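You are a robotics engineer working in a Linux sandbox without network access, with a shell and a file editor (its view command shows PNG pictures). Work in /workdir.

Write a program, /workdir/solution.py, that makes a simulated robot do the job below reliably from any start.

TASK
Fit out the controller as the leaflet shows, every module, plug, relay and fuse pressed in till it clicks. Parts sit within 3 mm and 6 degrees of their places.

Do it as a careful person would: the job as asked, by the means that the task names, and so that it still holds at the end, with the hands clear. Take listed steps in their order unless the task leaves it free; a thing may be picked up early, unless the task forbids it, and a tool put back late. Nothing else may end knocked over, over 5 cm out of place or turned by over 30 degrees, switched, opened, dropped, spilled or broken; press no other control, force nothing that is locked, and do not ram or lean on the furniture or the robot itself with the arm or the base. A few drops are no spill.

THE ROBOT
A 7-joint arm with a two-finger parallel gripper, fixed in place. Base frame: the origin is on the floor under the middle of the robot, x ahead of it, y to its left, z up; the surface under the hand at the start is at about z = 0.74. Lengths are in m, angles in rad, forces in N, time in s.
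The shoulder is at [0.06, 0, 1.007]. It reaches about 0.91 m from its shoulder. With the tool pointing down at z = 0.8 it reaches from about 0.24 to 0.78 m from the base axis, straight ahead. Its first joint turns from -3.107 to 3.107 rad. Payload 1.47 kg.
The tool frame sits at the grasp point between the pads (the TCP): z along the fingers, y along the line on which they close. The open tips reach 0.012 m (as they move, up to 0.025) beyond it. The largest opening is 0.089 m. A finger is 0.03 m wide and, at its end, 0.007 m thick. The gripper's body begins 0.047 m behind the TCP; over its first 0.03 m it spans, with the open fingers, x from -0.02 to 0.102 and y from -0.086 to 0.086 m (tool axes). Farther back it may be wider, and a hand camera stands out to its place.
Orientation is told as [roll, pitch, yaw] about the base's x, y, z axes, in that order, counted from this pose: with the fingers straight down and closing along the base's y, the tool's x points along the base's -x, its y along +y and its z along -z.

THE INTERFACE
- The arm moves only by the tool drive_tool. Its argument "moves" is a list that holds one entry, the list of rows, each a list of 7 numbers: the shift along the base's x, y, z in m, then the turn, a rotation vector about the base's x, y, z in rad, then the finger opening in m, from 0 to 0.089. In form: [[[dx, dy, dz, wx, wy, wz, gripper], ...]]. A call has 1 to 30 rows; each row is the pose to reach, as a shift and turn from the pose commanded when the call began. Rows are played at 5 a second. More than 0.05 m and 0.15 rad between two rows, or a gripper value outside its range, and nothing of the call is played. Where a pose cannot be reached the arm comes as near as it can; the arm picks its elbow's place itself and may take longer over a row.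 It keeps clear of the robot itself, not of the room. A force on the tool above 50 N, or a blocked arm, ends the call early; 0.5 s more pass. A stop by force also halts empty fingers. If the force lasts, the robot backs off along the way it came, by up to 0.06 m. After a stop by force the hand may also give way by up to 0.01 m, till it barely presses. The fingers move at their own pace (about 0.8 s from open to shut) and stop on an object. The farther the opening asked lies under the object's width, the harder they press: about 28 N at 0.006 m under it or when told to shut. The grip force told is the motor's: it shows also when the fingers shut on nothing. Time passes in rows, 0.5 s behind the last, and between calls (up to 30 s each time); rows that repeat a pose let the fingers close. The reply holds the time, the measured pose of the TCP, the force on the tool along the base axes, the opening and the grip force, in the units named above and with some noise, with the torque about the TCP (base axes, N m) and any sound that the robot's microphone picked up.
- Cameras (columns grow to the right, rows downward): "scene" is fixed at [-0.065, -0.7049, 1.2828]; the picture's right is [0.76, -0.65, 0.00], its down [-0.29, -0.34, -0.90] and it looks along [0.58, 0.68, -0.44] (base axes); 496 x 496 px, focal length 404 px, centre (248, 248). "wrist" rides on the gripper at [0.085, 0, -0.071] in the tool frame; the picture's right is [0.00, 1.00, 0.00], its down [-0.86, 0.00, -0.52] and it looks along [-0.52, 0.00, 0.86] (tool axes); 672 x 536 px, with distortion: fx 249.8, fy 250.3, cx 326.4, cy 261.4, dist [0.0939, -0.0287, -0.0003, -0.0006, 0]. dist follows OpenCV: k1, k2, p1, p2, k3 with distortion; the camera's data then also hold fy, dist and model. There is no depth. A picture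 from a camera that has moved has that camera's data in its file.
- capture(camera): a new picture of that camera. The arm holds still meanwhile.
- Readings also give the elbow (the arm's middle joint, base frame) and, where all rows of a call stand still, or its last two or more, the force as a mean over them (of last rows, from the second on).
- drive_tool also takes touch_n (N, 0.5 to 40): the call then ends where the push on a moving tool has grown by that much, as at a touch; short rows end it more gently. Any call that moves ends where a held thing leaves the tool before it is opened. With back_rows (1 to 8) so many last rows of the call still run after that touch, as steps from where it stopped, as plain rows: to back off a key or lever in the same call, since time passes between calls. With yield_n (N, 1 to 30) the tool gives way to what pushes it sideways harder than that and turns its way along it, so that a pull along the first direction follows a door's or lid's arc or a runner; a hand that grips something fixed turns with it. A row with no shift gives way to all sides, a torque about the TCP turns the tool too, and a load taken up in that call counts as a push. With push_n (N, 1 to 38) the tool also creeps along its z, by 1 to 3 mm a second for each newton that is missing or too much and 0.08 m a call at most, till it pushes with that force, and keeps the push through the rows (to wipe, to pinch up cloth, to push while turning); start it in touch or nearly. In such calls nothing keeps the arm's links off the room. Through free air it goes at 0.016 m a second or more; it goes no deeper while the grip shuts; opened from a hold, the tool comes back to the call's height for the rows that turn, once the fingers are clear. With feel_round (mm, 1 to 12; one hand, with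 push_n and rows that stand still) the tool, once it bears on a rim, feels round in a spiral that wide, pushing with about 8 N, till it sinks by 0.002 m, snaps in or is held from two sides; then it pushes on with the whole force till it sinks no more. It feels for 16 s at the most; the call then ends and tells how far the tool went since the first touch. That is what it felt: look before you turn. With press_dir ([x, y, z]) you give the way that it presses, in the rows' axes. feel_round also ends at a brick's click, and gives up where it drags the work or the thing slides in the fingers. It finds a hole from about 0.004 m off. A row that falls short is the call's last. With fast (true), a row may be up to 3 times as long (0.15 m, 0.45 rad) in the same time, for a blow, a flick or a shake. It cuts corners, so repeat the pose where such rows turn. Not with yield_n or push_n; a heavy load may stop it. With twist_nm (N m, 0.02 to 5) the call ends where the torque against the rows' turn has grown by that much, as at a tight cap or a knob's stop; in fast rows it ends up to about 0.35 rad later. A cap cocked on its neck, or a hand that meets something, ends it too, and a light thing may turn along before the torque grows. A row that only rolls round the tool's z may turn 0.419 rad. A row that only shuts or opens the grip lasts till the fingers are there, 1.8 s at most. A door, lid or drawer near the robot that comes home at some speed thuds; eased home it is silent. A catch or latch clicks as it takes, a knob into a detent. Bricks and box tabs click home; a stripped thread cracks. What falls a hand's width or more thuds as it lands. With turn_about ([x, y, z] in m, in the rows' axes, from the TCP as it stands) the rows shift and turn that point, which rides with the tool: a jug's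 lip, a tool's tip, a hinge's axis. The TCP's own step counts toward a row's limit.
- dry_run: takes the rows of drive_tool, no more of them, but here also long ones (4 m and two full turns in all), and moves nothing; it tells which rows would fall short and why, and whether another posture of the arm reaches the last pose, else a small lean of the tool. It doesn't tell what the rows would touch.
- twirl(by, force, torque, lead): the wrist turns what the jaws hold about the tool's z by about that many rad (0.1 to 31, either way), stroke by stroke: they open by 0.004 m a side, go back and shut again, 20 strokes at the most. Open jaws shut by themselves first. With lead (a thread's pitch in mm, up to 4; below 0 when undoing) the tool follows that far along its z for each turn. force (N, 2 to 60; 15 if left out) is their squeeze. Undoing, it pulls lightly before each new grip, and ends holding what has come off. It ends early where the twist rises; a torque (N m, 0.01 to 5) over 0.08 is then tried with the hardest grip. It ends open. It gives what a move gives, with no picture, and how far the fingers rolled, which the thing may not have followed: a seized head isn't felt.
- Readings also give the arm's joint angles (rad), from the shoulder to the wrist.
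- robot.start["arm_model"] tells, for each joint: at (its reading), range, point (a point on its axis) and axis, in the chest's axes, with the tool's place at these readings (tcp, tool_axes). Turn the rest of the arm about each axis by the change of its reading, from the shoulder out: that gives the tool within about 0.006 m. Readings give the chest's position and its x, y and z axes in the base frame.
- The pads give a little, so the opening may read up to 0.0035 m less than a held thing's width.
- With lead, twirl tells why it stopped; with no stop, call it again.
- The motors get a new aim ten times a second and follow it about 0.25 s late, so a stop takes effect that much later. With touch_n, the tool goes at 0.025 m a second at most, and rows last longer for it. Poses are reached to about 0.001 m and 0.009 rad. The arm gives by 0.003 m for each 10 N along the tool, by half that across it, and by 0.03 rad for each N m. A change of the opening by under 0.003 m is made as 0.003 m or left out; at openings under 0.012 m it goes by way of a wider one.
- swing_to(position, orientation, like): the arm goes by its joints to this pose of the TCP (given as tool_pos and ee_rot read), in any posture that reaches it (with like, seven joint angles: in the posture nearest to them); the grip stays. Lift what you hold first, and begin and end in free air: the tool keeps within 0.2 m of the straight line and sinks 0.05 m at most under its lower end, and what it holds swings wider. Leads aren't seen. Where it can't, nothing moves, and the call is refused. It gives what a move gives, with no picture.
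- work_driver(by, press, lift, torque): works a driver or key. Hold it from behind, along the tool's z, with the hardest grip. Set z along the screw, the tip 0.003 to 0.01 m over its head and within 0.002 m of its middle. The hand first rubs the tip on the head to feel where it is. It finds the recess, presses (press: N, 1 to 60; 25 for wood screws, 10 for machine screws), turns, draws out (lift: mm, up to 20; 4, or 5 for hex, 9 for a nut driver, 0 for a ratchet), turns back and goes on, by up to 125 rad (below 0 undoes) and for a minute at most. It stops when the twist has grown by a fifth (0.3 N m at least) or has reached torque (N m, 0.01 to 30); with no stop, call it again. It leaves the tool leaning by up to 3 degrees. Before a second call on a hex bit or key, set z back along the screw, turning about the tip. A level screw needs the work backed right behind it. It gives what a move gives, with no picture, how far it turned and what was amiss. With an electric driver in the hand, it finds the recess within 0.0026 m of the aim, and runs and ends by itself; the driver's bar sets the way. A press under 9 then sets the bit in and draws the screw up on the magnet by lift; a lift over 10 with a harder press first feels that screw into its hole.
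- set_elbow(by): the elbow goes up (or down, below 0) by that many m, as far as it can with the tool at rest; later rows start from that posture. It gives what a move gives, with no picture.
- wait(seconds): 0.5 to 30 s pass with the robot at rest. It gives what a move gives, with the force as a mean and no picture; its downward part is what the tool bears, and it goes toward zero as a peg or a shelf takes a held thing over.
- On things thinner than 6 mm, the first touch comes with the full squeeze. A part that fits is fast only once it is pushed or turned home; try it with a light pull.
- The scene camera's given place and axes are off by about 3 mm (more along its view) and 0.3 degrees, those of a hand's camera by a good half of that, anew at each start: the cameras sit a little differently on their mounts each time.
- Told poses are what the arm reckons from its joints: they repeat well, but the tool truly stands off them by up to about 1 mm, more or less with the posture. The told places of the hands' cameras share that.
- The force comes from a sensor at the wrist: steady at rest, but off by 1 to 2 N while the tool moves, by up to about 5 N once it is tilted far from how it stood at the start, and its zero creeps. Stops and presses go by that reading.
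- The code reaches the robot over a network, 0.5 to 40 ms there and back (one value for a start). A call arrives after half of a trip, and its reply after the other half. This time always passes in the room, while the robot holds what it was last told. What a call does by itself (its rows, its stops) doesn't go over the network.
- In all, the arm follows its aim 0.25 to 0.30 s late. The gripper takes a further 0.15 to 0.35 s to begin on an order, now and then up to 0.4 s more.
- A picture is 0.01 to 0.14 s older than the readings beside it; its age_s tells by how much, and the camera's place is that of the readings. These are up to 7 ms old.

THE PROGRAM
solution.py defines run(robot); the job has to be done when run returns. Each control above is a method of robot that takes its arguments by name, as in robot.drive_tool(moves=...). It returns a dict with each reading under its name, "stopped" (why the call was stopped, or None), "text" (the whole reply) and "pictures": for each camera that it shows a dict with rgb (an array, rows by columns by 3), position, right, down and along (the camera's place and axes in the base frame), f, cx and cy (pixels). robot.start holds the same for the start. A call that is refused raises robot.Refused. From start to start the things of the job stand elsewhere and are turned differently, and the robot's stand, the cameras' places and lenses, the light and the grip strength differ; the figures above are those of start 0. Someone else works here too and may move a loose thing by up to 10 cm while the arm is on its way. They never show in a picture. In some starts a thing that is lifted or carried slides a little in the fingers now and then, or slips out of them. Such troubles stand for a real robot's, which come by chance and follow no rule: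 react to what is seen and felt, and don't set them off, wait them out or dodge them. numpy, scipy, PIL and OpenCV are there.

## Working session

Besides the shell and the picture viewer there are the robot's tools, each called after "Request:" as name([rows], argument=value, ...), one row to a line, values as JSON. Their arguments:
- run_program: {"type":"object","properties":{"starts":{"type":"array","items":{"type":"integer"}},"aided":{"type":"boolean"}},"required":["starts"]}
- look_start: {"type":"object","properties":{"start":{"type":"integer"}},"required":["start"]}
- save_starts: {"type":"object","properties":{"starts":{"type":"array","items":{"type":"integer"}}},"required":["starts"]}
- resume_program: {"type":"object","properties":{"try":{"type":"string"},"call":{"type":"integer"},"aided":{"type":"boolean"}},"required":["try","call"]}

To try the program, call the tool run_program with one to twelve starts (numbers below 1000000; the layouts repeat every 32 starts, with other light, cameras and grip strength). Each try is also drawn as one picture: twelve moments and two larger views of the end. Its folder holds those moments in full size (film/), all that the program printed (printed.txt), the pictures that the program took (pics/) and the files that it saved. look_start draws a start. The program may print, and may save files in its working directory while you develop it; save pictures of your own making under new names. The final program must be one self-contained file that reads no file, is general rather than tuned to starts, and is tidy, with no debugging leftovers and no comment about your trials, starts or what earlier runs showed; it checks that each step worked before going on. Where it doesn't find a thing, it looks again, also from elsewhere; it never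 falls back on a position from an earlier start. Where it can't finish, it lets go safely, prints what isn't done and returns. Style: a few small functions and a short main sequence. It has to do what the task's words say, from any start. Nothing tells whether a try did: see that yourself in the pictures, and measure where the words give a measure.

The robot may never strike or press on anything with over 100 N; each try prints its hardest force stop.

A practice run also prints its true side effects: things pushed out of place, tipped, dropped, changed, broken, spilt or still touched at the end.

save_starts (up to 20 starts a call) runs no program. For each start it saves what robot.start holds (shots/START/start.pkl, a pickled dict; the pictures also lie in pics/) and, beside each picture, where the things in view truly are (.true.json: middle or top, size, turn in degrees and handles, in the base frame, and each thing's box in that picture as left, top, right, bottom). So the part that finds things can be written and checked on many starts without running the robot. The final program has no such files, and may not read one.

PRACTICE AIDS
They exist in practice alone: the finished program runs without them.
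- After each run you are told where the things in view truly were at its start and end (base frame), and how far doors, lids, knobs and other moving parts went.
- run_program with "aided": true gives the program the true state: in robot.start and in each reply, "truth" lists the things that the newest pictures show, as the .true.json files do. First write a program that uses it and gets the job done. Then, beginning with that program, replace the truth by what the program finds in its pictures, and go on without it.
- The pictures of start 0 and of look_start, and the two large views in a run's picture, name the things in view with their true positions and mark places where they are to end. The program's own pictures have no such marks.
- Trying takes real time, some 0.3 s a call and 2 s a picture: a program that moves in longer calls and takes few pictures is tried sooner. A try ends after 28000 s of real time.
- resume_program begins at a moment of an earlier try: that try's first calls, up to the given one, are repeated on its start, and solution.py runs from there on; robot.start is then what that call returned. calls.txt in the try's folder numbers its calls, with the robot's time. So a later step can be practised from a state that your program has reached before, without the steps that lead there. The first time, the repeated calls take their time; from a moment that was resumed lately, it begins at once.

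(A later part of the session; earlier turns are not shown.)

```bash
cd /workdir && cat src/45_cell.py src/50_main.py
```

```text
# ---------------------------------------------------------------- what is known of the table

Hold = namedtuple("Hold", "part move held view")
SURE, DOUBTFUL, LOST, MISSING, HELD, SEATED = "sure", "doubtful", "lost", "missing", "held", "seated"
HINT = 0.18
EVERYWHERE = grid(np.arange(0.25, 0.93, 0.006), np.arange(-0.61, 0.6, 0.006), TABLE + np.array([0.012, 0.03, 0.05, 0.085]))
SURVEY = [(0.72, 0.2), (0.68, 0.38), (0.56, 0.4), (0.4, 0.36), (0.42, 0.15),
          (0.42, -0.17), (0.4, -0.38), (0.56, -0.42), (0.68, -0.42), (0.72, -0.24)]
CLOSE_UPS = [(0.02, -0.09, 0), (0, -0.13, -0.7), (0, -0.02, 0.7), (0, 0.02, -0.7), (0, 0.13, 0.7), (-0.02, 0.09, 0)]
LAST_LOOKS = [(-0.03, -0.1, 0), (-0.03, 0.1, 0), (-0.03, 0, 0)]


class Part:
    """One part of the kit: its last known pose, how far that can be trusted, and how it has fared."""

    def __init__(self, kind):
        self.kind, self.pose, self.state, self.misses, self.fallen = kind, None, MISSING, 0, False


class Cell:
    """The arm, its camera and all that stands on the table."""

    def __init__(self, robot):
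        self.robot, self.arm = robot, Arm(robot)
        self.eye = Eye(robot.start["pictures"]["wrist"], self.arm.tool)
        self.parts = [Part(kind) for kind in ORDER for _ in kind.seats]
        self.board, self.board_boxes, self.leaflet_boxes, self.hold = None, [], [], None

    def among(self, *states):
        return [part for part in self.parts if part.state in states]

    def solids(self, *skipped):
        return [box for part in self.among(SURE, DOUBTFUL, SEATED) if part not in skipped
                for box in placed(part.pose, part.kind.bulk)]

    def obstacles(self, *skipped):
        return ROOM + self.board_boxes + self.leaflet_boxes + self.solids(*skipped)

    def match(self, part, views):
        return Match(part.kind, views, self.solids(part), self.board_boxes, self.leaflet_boxes)

    def check(self, arrived=True):
        """Make sure that a move arrived and that the hand still has what it had."""
        if self.hold and self.arm.gap < self.hold.part.kind.size[self.hold.move.axis] - 0.005:
            part, self.hold = self.hold.part, None
            part.pose, part.state, part.fallen = self.arm.tool, LOST, True
            raise Trouble("it slipped out of the fingers")
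        if not arrived:
            raise Trouble("the hand did not get where it should")

    def travel(self, goal, opening=None, floor=TABLE):
        """Go to a tool pose, or to the lowest clear one above it, and change the opening on the way."""
        arm, hold = self.arm, self.hold
        riding = hand_boxes(arm.gap) + (placed(hold.held, hold.part.kind.bulk) if hold else hand_boxes(opening))
        for detour in range(4):
            first, *others = plan_route(arm, goal, riding, self.obstacles(), floor, detour)
            for frame in (first.above, first.pose):
                self.check(apart(arm.tool, frame)[0] < 2 * MM or arm.drive(frame))
            if not hold and opening != arm.opening:
                arm.set_fingers(opening)
            try:
                for station in others:
                    self.check(arm.swing(station.pose, station.joints))
            except self.robot.Refused:
                continue
            arm.rest()
            arrived = apart(arm.tool, station.above)[0] < 0.02 or arm.drive(station.above, touch_n=5)
            return self.check(arrived or bool(hold))  # A part that has slid in the fingers may touch early.
        raise Trouble("there is no clear way")

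    def look(self):
        return View(self.eye, self.robot.capture(camera="wrist")["pictures"]["wrist"], self.arm.gap)

    def views_from(self, stands):
        """Pictures from those of some (camera place, yaw, pitch) that the arm can reach."""
        floor = TABLE + (0.13 if self.among(LOST) else 0.075)
        for place, yaw, pitch in stands:
            try:
                self.travel(pose(place, attitude(yaw, pitch)) @ pose(-CAMERA), OPEN, floor)
            except Trouble:
                continue
            yield self.look()

    def views_round(self, spot, distance):
        """Three pictures of a spot from different sides."""
        ways = [(heading(spot) + yaw, pitch) for yaw, pitch in
                [(-0.9, 0.7), (0, -0.2), (0.9, 0.7), (0, 0.1), (0, 0.6), (-0.4, 0.9), (0.4, 0.9), (0, 1.1)]]
        stands = [(spot - distance * attitude(yaw, pitch - 0.28)[:, 2], yaw, pitch) for yaw, pitch in ways]
        return list(itertools.islice(self.views_from(stands), 3))

    def views_of_board(self, height, stands):
        """Pictures from a height over the board, one for each (x, y, yaw) in the board's frame."""
        return list(self.views_from((apply(self.board, np.array([(x, y, height)]))[0], heading(self.board[:3, 0]) + yaw, 0.25)
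                                    for x, y, yaw in stands))

    def find_fixtures(self):
        """Find the leaflet and the board, and calibrate the camera on the board's contacts."""
        for y in (0, 0.1, -0.1):
            views = list(self.views_from([((0.57, y, 1.08), 0, 0.85), ((0.58, y, 1.06), 0, 0.3)]))
            self.eye.table = np.median(views[-1].image[views[-1].open * views[-1].on_table > 0.99], 0)
            board_worth, self.board = find_board(views[-1])
            leaflet_worth, leaflet = find_leaflet(views, self.board)
            if board_worth > 0.7 and leaflet_worth > 0.4:
                break
        else:
            raise Trouble("the controller and its leaflet are not to be seen")
        self.leaflet_boxes = placed(leaflet, LEAFLET)
        self.board = calibrate(self.eye, self.views_of_board(0.195, CLOSE_UPS), self.board)
        self.board_boxes = placed(self.board, BOARD)

    def confirm(self, part, views):
        """Bring a part's pose up to date from pictures, or note that it is no longer there."""
        match = self.match(part, views)
        match.focus(part.pose[:3, 3])
        if match.used and match.colours(part.pose[None])[0, 1] > 0.55 * len(match.used):
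            frame = match.refine(part.pose)
            if match.quality(frame).sum() < 0.45:
                part.state = LOST
            else:
                part.pose = frame

    def review(self, views, spot, radius):
        """Check the loose parts round a spot against some pictures."""
        for part in self.among(SURE, DOUBTFUL):
            if length((part.pose[:3, 3] - spot)[:2]) < radius:
                self.confirm(part, views)

    def search(self, part, views, region, guess=None):
        """Take a part to be where some pictures show it best; tell how well they do."""
        worth, frame = find_part(self.match(part, views), region, guess)
        if worth > HINT:
            expected = self.board if guess is None else guess
            part.pose = max(frame @ part.kind.twins, key=lambda twin: (twin * expected).sum(0)[:3] @ (1, 0, 3))
        part.state = DOUBTFUL if worth > 0.32 else MISSING
        return worth

    def survey(self):
        """Look over the whole table for the parts whose places are not known."""
        spots = np.array(SURVEY) + RANDOM.uniform(-0.02, 0.02, (len(SURVEY), 2))
        views = list(self.views_from([((x, y, 1.02), np.arctan2(y, x), 0.35) for x, y in spots]))
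        if len(views) < 4:
            raise Trouble("the camera cannot be brought over the table")
        worth, leaflet = find_leaflet(views, self.board)
        if worth > 0.8:
            self.leaflet_boxes = placed(leaflet, LEAFLET)
        self.review(views, np.zeros(3), np.inf)
        for part in self.among(LOST, MISSING):
            worth = self.search(part, views, EVERYWHERE)
            if worth > 0.5 and part.pose[2, 2] > 0.999:
                part.state = SURE
            elif worth > HINT and part.state is MISSING:
                part.state = LOST

    def examine(self, part):
        """Look for a part where it was last, from high up if it is lost and from close by otherwise."""
        doubtful = part.state is DOUBTFUL
        distance, radius = (0.19, 0.05) if doubtful else (0.3, 0.26)
        spot = part.pose[:3, 3] if doubtful else np.r_[part.pose[:2, 3], TABLE + 0.02]
        views, part.state = self.views_round(spot, distance), MISSING
        if views:
            self.search(part, views, EVERYWHERE[length((EVERYWHERE - spot)[:, :2]) < radius], part.pose if doubtful else None)
        if doubtful and part.state is DOUBTFUL:
            part.state = SURE
        self.review(views, spot, radius)

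    def locate(self, kind):
        """The loose parts of a kind, once their places are sure and all else has been looked for."""
        wanted, surveys = [part for part in self.parts if part.kind is kind], 0
        for _ in range(40):
            unclear = self.among(LOST) + [part for part in wanted if part.state is DOUBTFUL]
            sure = [part for part in wanted if part.state is SURE]
            if unclear:
                self.examine(unclear[0])
            elif sure and (surveys or not self.among(MISSING)):
                return sure
            elif surveys < 2:
                surveys += 1
                self.survey()
            else:
                break
        raise Trouble("it is nowhere to be seen")


# ---------------------------------------------------------------- the job

def make_room(cell, part, depth=2):
    """A part and its move to a free spot: the part itself, or else a neighbour that is in its way; or None."""
    kinematics, loose = cell.arm.kinematics, cell.among(SURE, DOUBTFUL)
    move = plan_aside(part.kind, part.pose, cell.obstacles(part), kinematics)
    if move:
        return part, move
    move = depth and plan_aside(part.kind, part.pose, cell.obstacles(*loose), kinematics)
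    hand = placed(part.pose @ move.grip, hand_boxes(move.breadth + 2 * PLAY)) if move else []
    blockers = [other for other in loose if other is not part and clearance(other.pose[None], other.kind.bulk, hand)[0] < PLAY]
    return next(filter(None, (make_room(cell, other, depth - 1) for other in blockers)), None)


def choose(cell, kind, seat):
    """The part to take next and its move: towards the seat, or else to make room."""
    parts = sorted(cell.locate(kind), key=lambda part: length(part.pose[:3, 3] - seat[:3, 3]))
    for part in parts:
        move = part.misses < 2 and plan_move(kind, part.pose, seat, cell.obstacles(part), cell.arm.kinematics)
        if move:
            return part, move
    choice = make_room(cell, parts[0])
    if choice is None:
        parts[0].state = DOUBTFUL
        raise Trouble("the hand has no room to take it")
    return choice


def pick(cell, part, move):
    """Take a part with the planned grip, looking at it before and after."""
    arm, planned, width = cell.arm, part.pose, part.kind.size[move.axis]
    cell.travel(raised(planned @ move.grip, 0.07), min(OPEN, move.breadth + 2 * PLAY))
    cell.review([cell.look()], planned[:3, 3], 0.13)
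    if cell.among(LOST) or apart(part.pose, planned)[0] > 0.004:
        raise Trouble("things are not where they were")
    tool, part.state, part.misses = part.pose @ move.grip, LOST, part.misses + 1
    cell.check(arm.drive(raised(tool, 0.05), touch_n=6))
    cell.check(arm.drive(tool, touch_n=6) or apart(arm.tool, tool)[0] < 0.008)
    arm.set_fingers(0)
    view, askew = cell.look(), move.breadth > width + MM
    held = inverse(arm.tool) @ part.pose if askew else find_held(cell.match(part, [view]), part.pose, move.axis)
    if held is None or not width - 0.004 < arm.gap < move.breadth + 0.002:
        arm.set_fingers(move.breadth + 2 * PLAY)
        raise Trouble("the fingers did not shut on it squarely")
    cell.hold, part.state, part.misses = Hold(part, move, held, view), HELD, 0


def measure_hold(cell):
    """Where the part now sits in the hand."""
    part, move, held, before = cell.hold
    held = follow_slide(part.kind, held, move.axis, before, cell.look())
    cell.check()
    return held


def carry(cell, goal, height):
    """Bring the held part to a height above a goal; returns the tool pose that puts it at the goal."""
    cell.travel(raised(goal, height) @ inverse(cell.hold.held))
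    tool = goal @ inverse(measure_hold(cell))
    cell.arm.drive(raised(tool, height), touch_n=5)
    cell.check()
    return tool


def release(cell, frame, state):
    """Let go of the held part, which is at a pose, and rise from it."""
    (part, move, _, _), cell.hold = cell.hold, None
    part.pose, part.state = frame, state
    cell.arm.set_fingers(move.breadth + 2 * PLAY)
    cell.arm.drive(raised(cell.arm.tool, 0.055))


def set_down(cell, rest):
    """Stand the held part on the table."""
    tool = carry(cell, rest, 0.012)
    cell.arm.touch(raised(tool, -4 * MM))
    cell.check()
    release(cell, rest, DOUBTFUL)


def press_on(cell, spot, opening):
    """Press down with the fingertips until the surface under them is as low as a spot; tell whether it is."""
    arm, tool = cell.arm, spot @ pose(UP * tip_length(opening), attitude(0, 0))
    for _ in range(3):
        cell.travel(raised(tool, 0.02), opening)
        arm.touch(raised(tool, -3 * MM))
        arm.press(slant=0.42)
        excess = arm.tool[2, 3] - tool[2, 3]
        arm.drive(raised(arm.tool, 0.04))
        if -2 * MM < excess < 3 * MM:
            return True
    return False


def press_flat(cell, part):
    """Press a part that has snapped in flat; after a plug also the rear of the module that it may have tilted."""
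    opening, top = (0.012, 0.035) if part.kind in MODULES else (0, part.kind.size[2] / 2)
    spots = [(0, 0, top), (0.041, 0, -top)] if part.kind in PLUGS else [(0, 0, top)]
    if not all(press_on(cell, part.pose @ pose(spot), opening) for spot in spots):
        part.state = DOUBTFUL
        raise Trouble("it does not sit flat")


def insert(cell, seat):
    """Feel the held part into its socket and push it until it snaps."""
    arm, part = cell.arm, cell.hold.part
    for allowance in np.linspace(2, 4.5, 6) * MM:
        tool, snaps = carry(cell, seat, part.kind.depth + 4 * MM), arm.snaps
        arm.touch(tool)
        cell.check()
        if arm.tool[2, 3] < tool[2, 3] + part.kind.depth + allowance:
            arm.press(feel_round=5)
        if arm.snaps > snaps:
            return release(cell, seat, SEATED)
        arm.drive(raised(arm.tool, 0.03))
    set_down(cell, part.pose)
    if part.kind is KEY and part.fallen:  # The key looks the same upside down.
        part.pose = part.pose @ HALF_TURNS[2]
    raise Trouble("it does not snap home")


def let_go(cell):
    """Put back what the hand still holds, and rise clear of the parts."""
    arm = cell.arm
    try:
        if cell.hold:
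            set_down(cell, cell.hold.part.pose)
    except Trouble:
        if cell.hold:
            arm.touch(raised(arm.tool, TABLE - arm.tool[2, 3]))
            release(cell, arm.tool @ cell.hold.held, LOST)
    arm.drive(raised(arm.tool, np.clip(TABLE + 0.12 - arm.tool[2, 3], 0, 0.06)))


def fit(cell, kind, seat):
    """Bring a part of a kind into a seat, starting afresh whenever something goes wrong."""
    for _ in range(14):
        try:
            part, move = choose(cell, kind, seat)
            pick(cell, part, move)
            if move.goal is seat:
                insert(cell, seat)
                press_flat(cell, part)
                return True
            set_down(cell, move.goal)
        except Trouble as trouble:
            print(f"{kind.name}: {trouble}")
            let_go(cell)
    return False


def out_of_place(cell):
    """The fitted parts that a last look over the controller does not show in their seats."""
    views = cell.views_of_board(0.25, LAST_LOOKS)
    for part in cell.among(SEATED):
        match = cell.match(part, views)
        match.focus(part.pose[:3, 3])
        frame = match.refine(part.pose)
        distance, angle = apart(frame, part.pose)
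        if match.quality(frame)[1] < 0.42 or distance > 3 * MM or angle > np.radians(6):
            yield part


def run(robot):
    cell, steps = Cell(robot), [(kind, seat) for kind in ORDER for seat in kind.seats]
    try:
        cell.find_fixtures()
        while steps and fit(cell, steps[0][0], cell.board @ steps[0][1]):
            steps.pop(0)
        steps += [(part.kind, part.pose) for part in out_of_place(cell)]
    except Trouble as trouble:
        print(trouble)
    print("Not fitted: " + ", ".join(kind.name for kind, _ in steps) if steps else "All parts are fitted.")
```

```bash
cd /workdir && cat src/15_kit.py src/40_plan.py; cat tud.py tud2.py; cat build.sh ed.py; ls runs | tail -30
```

```text
# ---------------------------------------------------------------- the kit and the leaflet's steps
# A part's frame is at its middle, x towards the board's rear and z up. The board's frame is on the
# table under the middle of the module row. Measures are given in mm; a seat is where a foot goes.

HALF_TURNS = pose(axes=turn(np.eye(4, 3)[::-1] * np.pi))


class Kind:
    """One sort of part: its body, what stands out from it, its marks, and the half turns that leave it alike."""

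    def __init__(self, name, colour, size, depth, seats, extras=(), marks=()):
        self.name, self.colour, self.size, self.depth = name, colour, np.array(size) * MM, depth * MM
        self.seats = [pose(np.array(seat) * MM + UP * self.size[2] / 2) for seat in seats]
        self.body, self.extras, self.marks = Box(pose(), self.size / 2), list(extras), list(marks)
        self.bulk = [self.body] + self.extras
        self.keyed = bool(extras)
        self.twins = HALF_TURNS[:1 if extras else 2 if marks else 4]

    @cached_property
    def skin(self):
        return skin_points(self)

    @cached_property
    def hull(self):
        return np.vstack([hull_points(box) for box in self.bulk])

    @cached_property
    def outline(self):
        return edge_points(self)


def module(name, colour, width, y, socket):
    side = width / 2
    walls = collar(-16, 0, *socket, 28, 35)
    marks = [("white", span((13, 2.5 - side, 28), (27, side - 2.5, 28.5))),
             (None, span((-40.5, 2.5 - side, 3), (-40, side - 2.5, 17))),
             (colour, span((-19.3 - socket[0] / 2, -3.3 - socket[1] / 2, 28),
                            (-12.7 + socket[0] / 2, 3.3 + socket[1] / 2, 35)))]
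    marks += [(colour, span((x - 1, -side - 0.1, 3), (x + 1, side + 0.1, 19))) for x in range(-28, 29, 7)]
    return Kind(name, colour, (80, width, 56), 10, [(0, y, 16)], walls + [span((40, -4, -28), (43, 4, -4))], marks)


def plug(name, colour, long, y):
    poles = np.linspace(4 - long / 2, long / 2 - 4, round(long / 7)) * 0.92
    marks = [(colour, span((x - 2, -2, 13), (x + 2, 2, 13.2))) for x in poles]
    marks += [(colour, span((x - 2, -8.1, 2), (x + 2, 8.1, 7))) for x in poles]
    return Kind(name, colour, (long, 16, 26), 7, [(-16, y, 72)], marks=marks)


def fuse(name, colour, y):
    return Kind(name, colour, (28, 14, 28), 8, [(-105, y, 18)], marks=[("print", span((-8, -4, 14), (8, 4, 14.2)))])


KEY = Kind("memory key", "purple", (22, 14, 26), 7, [(-16, 68, 72)])
RELAY = Kind("relay", "amber", (28, 22, 36), 8, [(-105, y, 18) for y in (152, 106, 60, 14, -32)],
             marks=[("white", span((-14, -11, 16), (14, 11, 18.2))), ("black", span((-14, -11, -18.2), (14, 11, -13))),
                    ("orange", span((-5, -4, 18), (5, 4, 19))), ("coil", span((-4, -11, -10), (4, 11, 8)))])
MODULES = [module("power module", "grey", 48, 136, (28, 16)), module("processor module", "black", 40, 68, (22, 14)),
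           module("input module", "blue", 28, 10, (36, 16)), module("output module", "red", 28, -42, (36, 16)),
           module("analogue module", "yellow", 28, -94, (36, 16)), module("bus module", "green", 28, -146, (36, 16))]
PLUGS = [plug("supply plug", "orange", 28, 136), KEY, plug("blue plug", "blue", 36, 10), plug("red plug", "red", 36, -42),
         plug("yellow plug", "yellow", 36, -94), plug("green plug", "green", 36, -146)]
FUSES = [fuse("1 A fuse", "brown", -80), fuse("2 A fuse", "pink", -119), fuse("4 A fuse", "teal", -158)]
ORDER = MODULES + PLUGS + [RELAY] + FUSES

SOCKETS = [(seat[:3, 3] / MM - UP * kind.size[2] / MM / 2, kind.size / MM)
           for kind in MODULES + [RELAY] + FUSES for seat in kind.seats]
BOARD = [span((-140, -183, 0), (58, 183, 3)), span((-62, -170, 0), (46, 170, 16))]
BOARD += [wall for (x, y, _), size in SOCKETS for wall in collar(x, y, *size[:2], 3, 26)]
BOARD += [span((x - 14, y - size[1] / 2, 3), (x + 14, y + size[1] / 2, z - 0.2)) for (x, y, z), size in SOCKETS[6:]]
CONTACTS = [(foot + np.outer(np.arange(count) * 4 - 2 * count + 1, (1, 0, 0))) * MM
            for foot, size in SOCKETS for count in [13 if size[0] > 50 else 4]]
LEAN = pose(axes=turn((0, np.pi / 6, 0)))
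LEAFLET = placed(LEAN, [span((-3, -212.5, 0), (8, 212.5, 300))])
LEAFLET += [span((0, -212.5, 0), (220, 212.5, 6)), span((100, -150, 0), (170, 150, 180))]
ROOM = [span((200, -900, 600), (1200, 900, TABLE / MM)), span((200, 620, 700), (1200, 900, 1500)),
        span((1050, -900, 700), (1200, 900, 1500))]


# ---------------------------------------------------------------- planning

Grips = namedtuple("Grips", "tools costs offsets")
Move = namedtuple("Move", "grip axis breadth goal")
Station = namedtuple("Station", "above pose joints")
PLAY = 0.0045
MARGIN = 0.014
WAYS_OUT = [(0, 0), (0.02, 0), (0.04, 0), (0.06, 0), (0.085, 0), (0.11, 0), (0.15, 0), (0.2, 0),
            (0.055, 0.04), (0.055, 0.08), (0.055, 0.13), (0, 0.04), (0, 0.1)]
SKEWS = np.vstack([np.outer((0, 1, -1, 2, -2, 3, -3), UP), [(0, -1, 0), (1, 0, 0), (-1, 0, 0)]]) * 0.2
HUBS = [(0.45, 0.21), (0.55, 0.21), (0.42, 0.3)]


def gripping_boxes(breadth, width):
    """The room that the hand needs to open round a breadth and to shut to a width."""
    return hand_boxes(min(OPEN, breadth + 2 * PLAY)) + finger_boxes(width)[:2]


@lru_cache(6)
def grip_table(kind, axis):
    """Tool poses, in the part's frame, that hold it firmly with the fingers closing along an axis."""
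    width = kind.size[axis]
    side, angle, deep, across = grid((-1, 1), np.arange(72) * np.pi / 36,
                                     np.r_[-32:-15:4, -14:9:2] * MM, np.arange(-24, 25, 4) * MM).T
    closing = np.outer(side, np.eye(3)[axis])
    along = np.outer(np.cos(angle), np.eye(3)[axis - 1]) + np.outer(np.sin(angle), np.eye(3)[axis - 2])
    axes = np.stack([np.cross(closing, along), closing, along], -1)
    tools = pose(along * (deep - tip_length(width))[:, None] + axes[..., 0] * across[:, None], axes)
    pad = grid(np.arange(-13.5, 14, 3), [0], -np.arange(1.5, 36, 3)) * MM + UP * tip_length(width)
    count, total = np.zeros(len(tools)), np.zeros((len(tools), 3))
    for point in pad:
        places = tools[:, :3, :3] @ point + tools[:, :3, 3]
        touching = (np.abs(places) < kind.size / 2 - 0.5 * MM).all(1)
        count, total = count + touching, total + places * touching[:, None]
    area, middle = 9 * count, total / np.maximum(count, 1)[:, None]
    offsets = np.linalg.norm(middle[:, :2], axis=1)
    costs = -np.log(area + 1) + 60 * offsets + 15 * np.abs(across) + 0.8 * (axis != 1)
    keep = np.flatnonzero((area > 3 * kind.size.max() / MM) & (length(middle) < 0.028))
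    keep = keep[clearance(tools[keep], PALM, kind.bulk, 0.008) > 0.007]
    if kind.extras:
        keep = keep[clearance(tools[keep], finger_boxes(width + 2 * PLAY), kind.extras, 0.005) > 0.0035]
    return Grips(tools[keep], costs[keep], offsets[keep])


def usable_grips(kind, axis, places, pushing):
    """The grips along an axis that the arm can reach at all places, and their costs."""
    grips, costs, offsets = grip_table(kind, axis)
    keep = np.flatnonzero(offsets < (0.003 if pushing else 1))
    for place in places:
        keep = keep[grips[keep, :3, 2] @ place[2, :3] < -0.42]
    grips, costs = grips[keep], costs[keep]
    for place in places:
        tools = place @ grips
        far = np.maximum(stretch(tools), stretch(raised(tools, 0.06)))
        costs = costs + 1.5 * (1 + tools[:, 2, 2]) + 0.15 * twist(tools) ** 2 + 15 * np.maximum(far - 0.62, 0)
        costs[(far > REACH) | (np.abs(twist(tools)) > 2.8)] = np.inf
    order = np.argsort(costs)[:np.isfinite(costs).sum()]
    return grips[order], costs[order]


def best_grip(kind, start, goal, obstacles, kinematics, pushing=False, skew=(0, 0, 0)):
    """The best move that takes a part from one pose to another in a single hold, or None."""
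    found, askew = [], pose(axes=turn(skew @ start[:3, :3]))
    places, breadths = (start @ askew, goal @ askew), kind.size @ np.abs(askew[:3, :3])
    for axis in range(3):
        if max(abs(start[2, axis]), abs(goal[2, axis])) > 0.65 or breadths[axis] > OPEN - PLAY:
            continue
        grips, costs = usable_grips(kind, axis, places, pushing)
        hand = gripping_boxes(breadths[axis], kind.size[axis])
        for first in range(0, len(grips), 400):
            batch, cost = grips[first:first + 400], costs[first:first + 400]
            for place, height in itertools.product(places, (0, 0.02, 0.045)):
                room = clearance(raised(place @ batch, height), hand, obstacles, 0.005)
                batch, cost = batch[room > 0.0015], (cost + (height == 0) * 200 * (0.005 - room))[room > 0.0015]
            solved = (k for k in np.argsort(cost)[:6] if all(kinematics.solve(place @ batch[k]) is not None for place in places))
            best = next(solved, None)
            if best is not None:
                found.append((cost[best], Move(askew @ batch[best], axis, breadths[axis], goal)))
                break
    return min(found, key=lambda entry: entry[0])[1] if found else None


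def turns_needed(frame):
    """How many quarter turns would stand a part upright."""
    return int(round(np.arccos(np.clip(frame[2, 2], -1, 1)) / (np.pi / 2)))


def free_spots(obstacles):
    """A few places on the table with the most room around them, well within reach."""
    spots = grid(np.arange(0.38, 0.63, 0.02), np.arange(-0.46, 0.47, 0.02), [TABLE + 0.02])
    room = np.min([outside(spots, box) for box in obstacles if box is not ROOM[0]], 0)
    worth = np.minimum(room, 0.12) - 0.2 * np.abs(np.linalg.norm(spots[:, :2], axis=1) - 0.54)
    worth += RANDOM.uniform(0, 0.01, len(spots))
    chosen = []
    for _ in range(4):
        chosen.append(spots[worth.argmax()])
        worth[np.linalg.norm(spots - chosen[-1], axis=1) < 0.12] = -1
    return chosen


def plan_move(kind, start, seat, obstacles, kinematics):
    """The first move of the shortest series that brings a part to its seat, or None."""
    def first_move(frame, spare):
        if not spare:
            return best_grip(kind, frame, seat, obstacles, kinematics, True) if frame[2, 2] > 0.6 else None
        for k, rest in enumerate(rests):
            if turns_needed(rest) < spare and rest[2, :3] @ frame[2, :3] > -0.5:
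                move = best_grip(kind, frame, rest, obstacles, kinematics)
                if move and (k, spare) not in leads_on:
                    leads_on[k, spare] = bool(first_move(rest, spare - 1))
                if move and leads_on[k, spare]:
                    return move
        return None

    move, leads_on = first_move(start, 0), {}
    if move or not best_grip(kind, start, start, obstacles, kinematics):
        return move
    yaws, spots = sorted(np.arange(-5, 7) * np.pi / 6, key=abs), free_spots(obstacles)
    rests = [resting(kind, spot, turn(UP * (heading(spot) + yaw)) @ face)
             for face in FACES for yaw in yaws for spot in spots]
    rests = [rest for rest in rests if clearance(raised(rest, 0.02)[None], kind.bulk, obstacles)[0] > 0.015]
    return next(filter(None, (first_move(start, spare) for spare in (1, 2, 3))), None)


def plan_aside(kind, start, obstacles, kinematics):
    """A move that takes a part to a free spot, if need be with the fingers askew to it; or None."""
    upward = start[:3, np.abs(start[2, :3]).argmax()]
    level = Rotation.align_vectors([UP], [upward * np.sign(upward[2])])[0].as_matrix() @ start[:3, :3]
    rests = [resting(kind, spot, turn(UP * (heading(spot) - heading(start[:3, 3]))) @ level) for spot in free_spots(obstacles)]
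    sizes = [[Box(box.pose, np.maximum(box.half + margin * (box is not ROOM[0]), 0)) for box in obstacles]
             for margin in (4 * MM, 0, -2 * MM)]
    moves = (best_grip(kind, start, rest, boxes, kinematics, skew=skew * RANDOM.uniform(0.9, 1.1))
             for boxes in sizes for skew in SKEWS for rest in rests[:2])
    return next(filter(None, moves), None)


def plan_route(arm, goal, riding, obstacles, floor, detour):
    """The stations of the lowest clear way to above a goal, swinging over a floor; a detour takes a later choice."""
    kinematics, avoided = arm.kinematics, obstacles + [span((200, -900, 600), (1200, 900, floor / MM))]

    def clear(first, last):
        return clearance(kinematics.sweep(first.joints, last.joints), riding, avoided, MARGIN + MM).min() > MARGIN

    def stations(frame, like=None):
        rises, retreats = np.transpose(WAYS_OUT)
        aboves, back = raised(frame, rises[:, None]), UP - unit(frame[:3, 3] * (1, 1, 0))
        between, poses = (pose(np.outer(retreats * share, back)) @ aboves for share in (0.4, 1))
        free = (clearance(between, riding, obstacles) > 2 * MM) & (clearance(poses, riding, avoided) > MARGIN + 2 * MM)
        free &= stretch(aboves) < max(REACH + 5 * MM, stretch(arm.tool) + MM)
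        found = [Station(aboves[k], poses[k], kinematics.solve(poses[k], like)) for k in np.flatnonzero(free)]
        return [station for station in found if station.joints is not None]

    def hub(share, radius, height):
        bearing = (1 - share) * heading(arm.tool[:3, 3]) + share * heading(goal[:3, 3])
        frame = pose((radius * np.cos(bearing), radius * np.sin(bearing), TABLE + height), attitude(bearing, 0.15))
        return Station(frame, frame, kinematics.solve(frame))

    starts, ends = stations(arm.tool, arm.joints), stations(goal)
    pairs = sorted(itertools.product(starts, ends), key=lambda pair: pair[0].pose[2, 3] + pair[1].pose[2, 3])
    for pair in pairs[:0 if detour else 30]:
        if clear(*pair):
            return pair
    for shares, place in list(itertools.product(([0.5], [0, 1]), HUBS))[2 * max(detour - 1, 0):]:
        hubs = [hub(share, *place) for share in shares]
        first = next((start for start in starts if clear(start, hubs[0])), None)
        last = next((end for end in ends if clear(hubs[-1], end)), None)
        if first and last:
            return first, *hubs, last
    raise Trouble("there is no clear way")


import sys,pickle,glob,time
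exec(''.join(open(f).read() for f in sorted(glob.glob('/workdir/src/[1-5]*.py'))))
np.set_printoptions(precision=2,suppress=True,linewidth=200)
def load(run,n):
    d=pickle.load(open(f'/workdir/runs/{run}/p{n:03d}.pkl','rb')); pic=dict(d['pic']); pic['rgb']=cv2.imdecode(d['png'],1); return d,pic
KINDS={k.name:k for k in ORDER}
def setup(run,ns,name,near=None):
    d,pic=load(run,ns[-1]); eye=Eye(pic,d['tool']); eye.mount=d['mount']; eye.table=d['table']; eye.to_tool=d['to_tool']
    V=[View(eye,load(run,n)[1],load(run,n)[0]['gap']) for n in ns]
    me=[i for i,(n,P,s) in enumerate(d['parts']) if n==name and s not in('seated',) and P is not None]
    me=min(me,key=lambda i:0 if near is None else length(d['parts'][i][1][:2,3]-near[:2]))
    solids=[b for i,(n,P,s) in enumerate(d['parts']) if i!=me and s in('sure','doubtful','seated') for b in placed(P,KINDS[n].bulk)]
    return Match(KINDS[name],V,solids,placed(d['board'],BOARD),[Box(*b) for b in d['leaflet']]),d['parts'][me][1],d
if __name__=='__main__':
    m,G,d=setup('033_start193',[58,59,60],'green plug')
    m.focus(G[:3,3]); print(G)
    for h in HALF_TURNS:
        f=m.refine(G@h); print(f[2,:3],m.quality(f),m.both(f[None]),m.colours(f[None]),m.edges(f[None]))
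    spot=G[:3,3]
    for face in FACES:
        upward=np.abs(face[2]).argmax()
        v,f=climb(lambda fr:m.colours(m.drop(fr))[:,0],pose(spot,face),freedom(upward,0.2*0.036,2.0),126,7); f=m.drop(f)
        print(face[2],round(v,3),f[:3,3]*1000,np.degrees(heading(f[:3,0])))
from tud import *
import re
NAMES={'orange supply plug':'supply plug','blue terminal plug':'blue plug','red terminal plug':'red plug','yellow terminal plug':'yellow plug','green terminal plug':'green plug'}
seen=set(); cases=[]
for f in sorted(glob.glob('runs/02[2457]_*/log.txt')+glob.glob('runs/03[023]_*/log.txt')):
    run=f.split('/')[1]; k=0
    for l in open(f):
        m=re.search(r'find (\w+ plug|\d A fuse) \[([\d, ]+)\] region \[.*?, .*?, (.*?)\] ([\d.]+) \[(.*?)\] yaw(\S+) up\[(.*?)\]',l)
        if m and m[2].count(',')==2 and float(m[3])<0.06:
            if run=='033_start193':
                k+=1
                if 2<k<9: continue
            cases.append((run,eval('['+m[2]+']'),m[1],float(m[4]),np.array(m[5].split(),float)/1000,float(m[6]),eval('['+m[7]+']')))
print(len(cases)); out=[]
for run,ns,name,w,p,yaw,up in cases:
    try:
        d2,_=load(run,ns[-1]+1)
    except Exception: continue
    m,G,d=setup(run,ns,name,p)
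    P=[P for n,P,s in d2['parts'] if n==name][0]
    ts=[t for t in d['truth'] if NAMES.get(t['name'])==name or ('fuse' in t['name'] and name[:3] in t['name'])]
    m.focus(P[:3,3]); a=m.refine(P); b=m.refine(P@HALF_TURNS[2]); 
    if b[2,2]>a[2,2]+0.5: a,b=b,a
    ea,eb=m.edges(a[None])[0],m.edges(b[None])[0]; va,vb=m.both(a[None])[0],m.both(b[None])[0]
    print(run[:12],name,'tilt',ts[0]['tilt'] if ts else None,'up',round(a[2,2],1),'rel',round((va-vb)/va,3),'edges',ea,eb,'q',m.quality(a),m.quality(b),flush=True)
print({t['name'] for t in d['truth']})
#!/bin/bash
cd /workdir; cat src/[1-5]*.py > solution.py
for f in "$@"; do cat $f >> solution.py; done
python3 -c "exec(compile(open('/workdir/solution.py').read(),'s','exec'))" && rm -f log.txt && wc -l solution.py

def sub(f,a,b):
    s=open(f).read(); assert s.count(a)==1,(f,a,s.count(a)); open(f,'w').write(s.replace(a,b))
def cut(f,a,b,new):
    s=open(f).read(); i=s.index(a); j=s.index(b,i) if b else len(s); open(f,'w').write(s[:i]+new+s[j:])
030_start136
030_start137
030_start138
030_start139
030_start140
030_start141
030_start142
031_start140
032_start143
032_start160
032_start161
032_start162
032_start163
032_start164
032_start165
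032_start166
032_start167
032_start168
032_start169
033_start170
033_start171
033_start172
033_start173
033_start174
033_start175
033_start192
033_start193
033_start194
033_start195
033_start196
```

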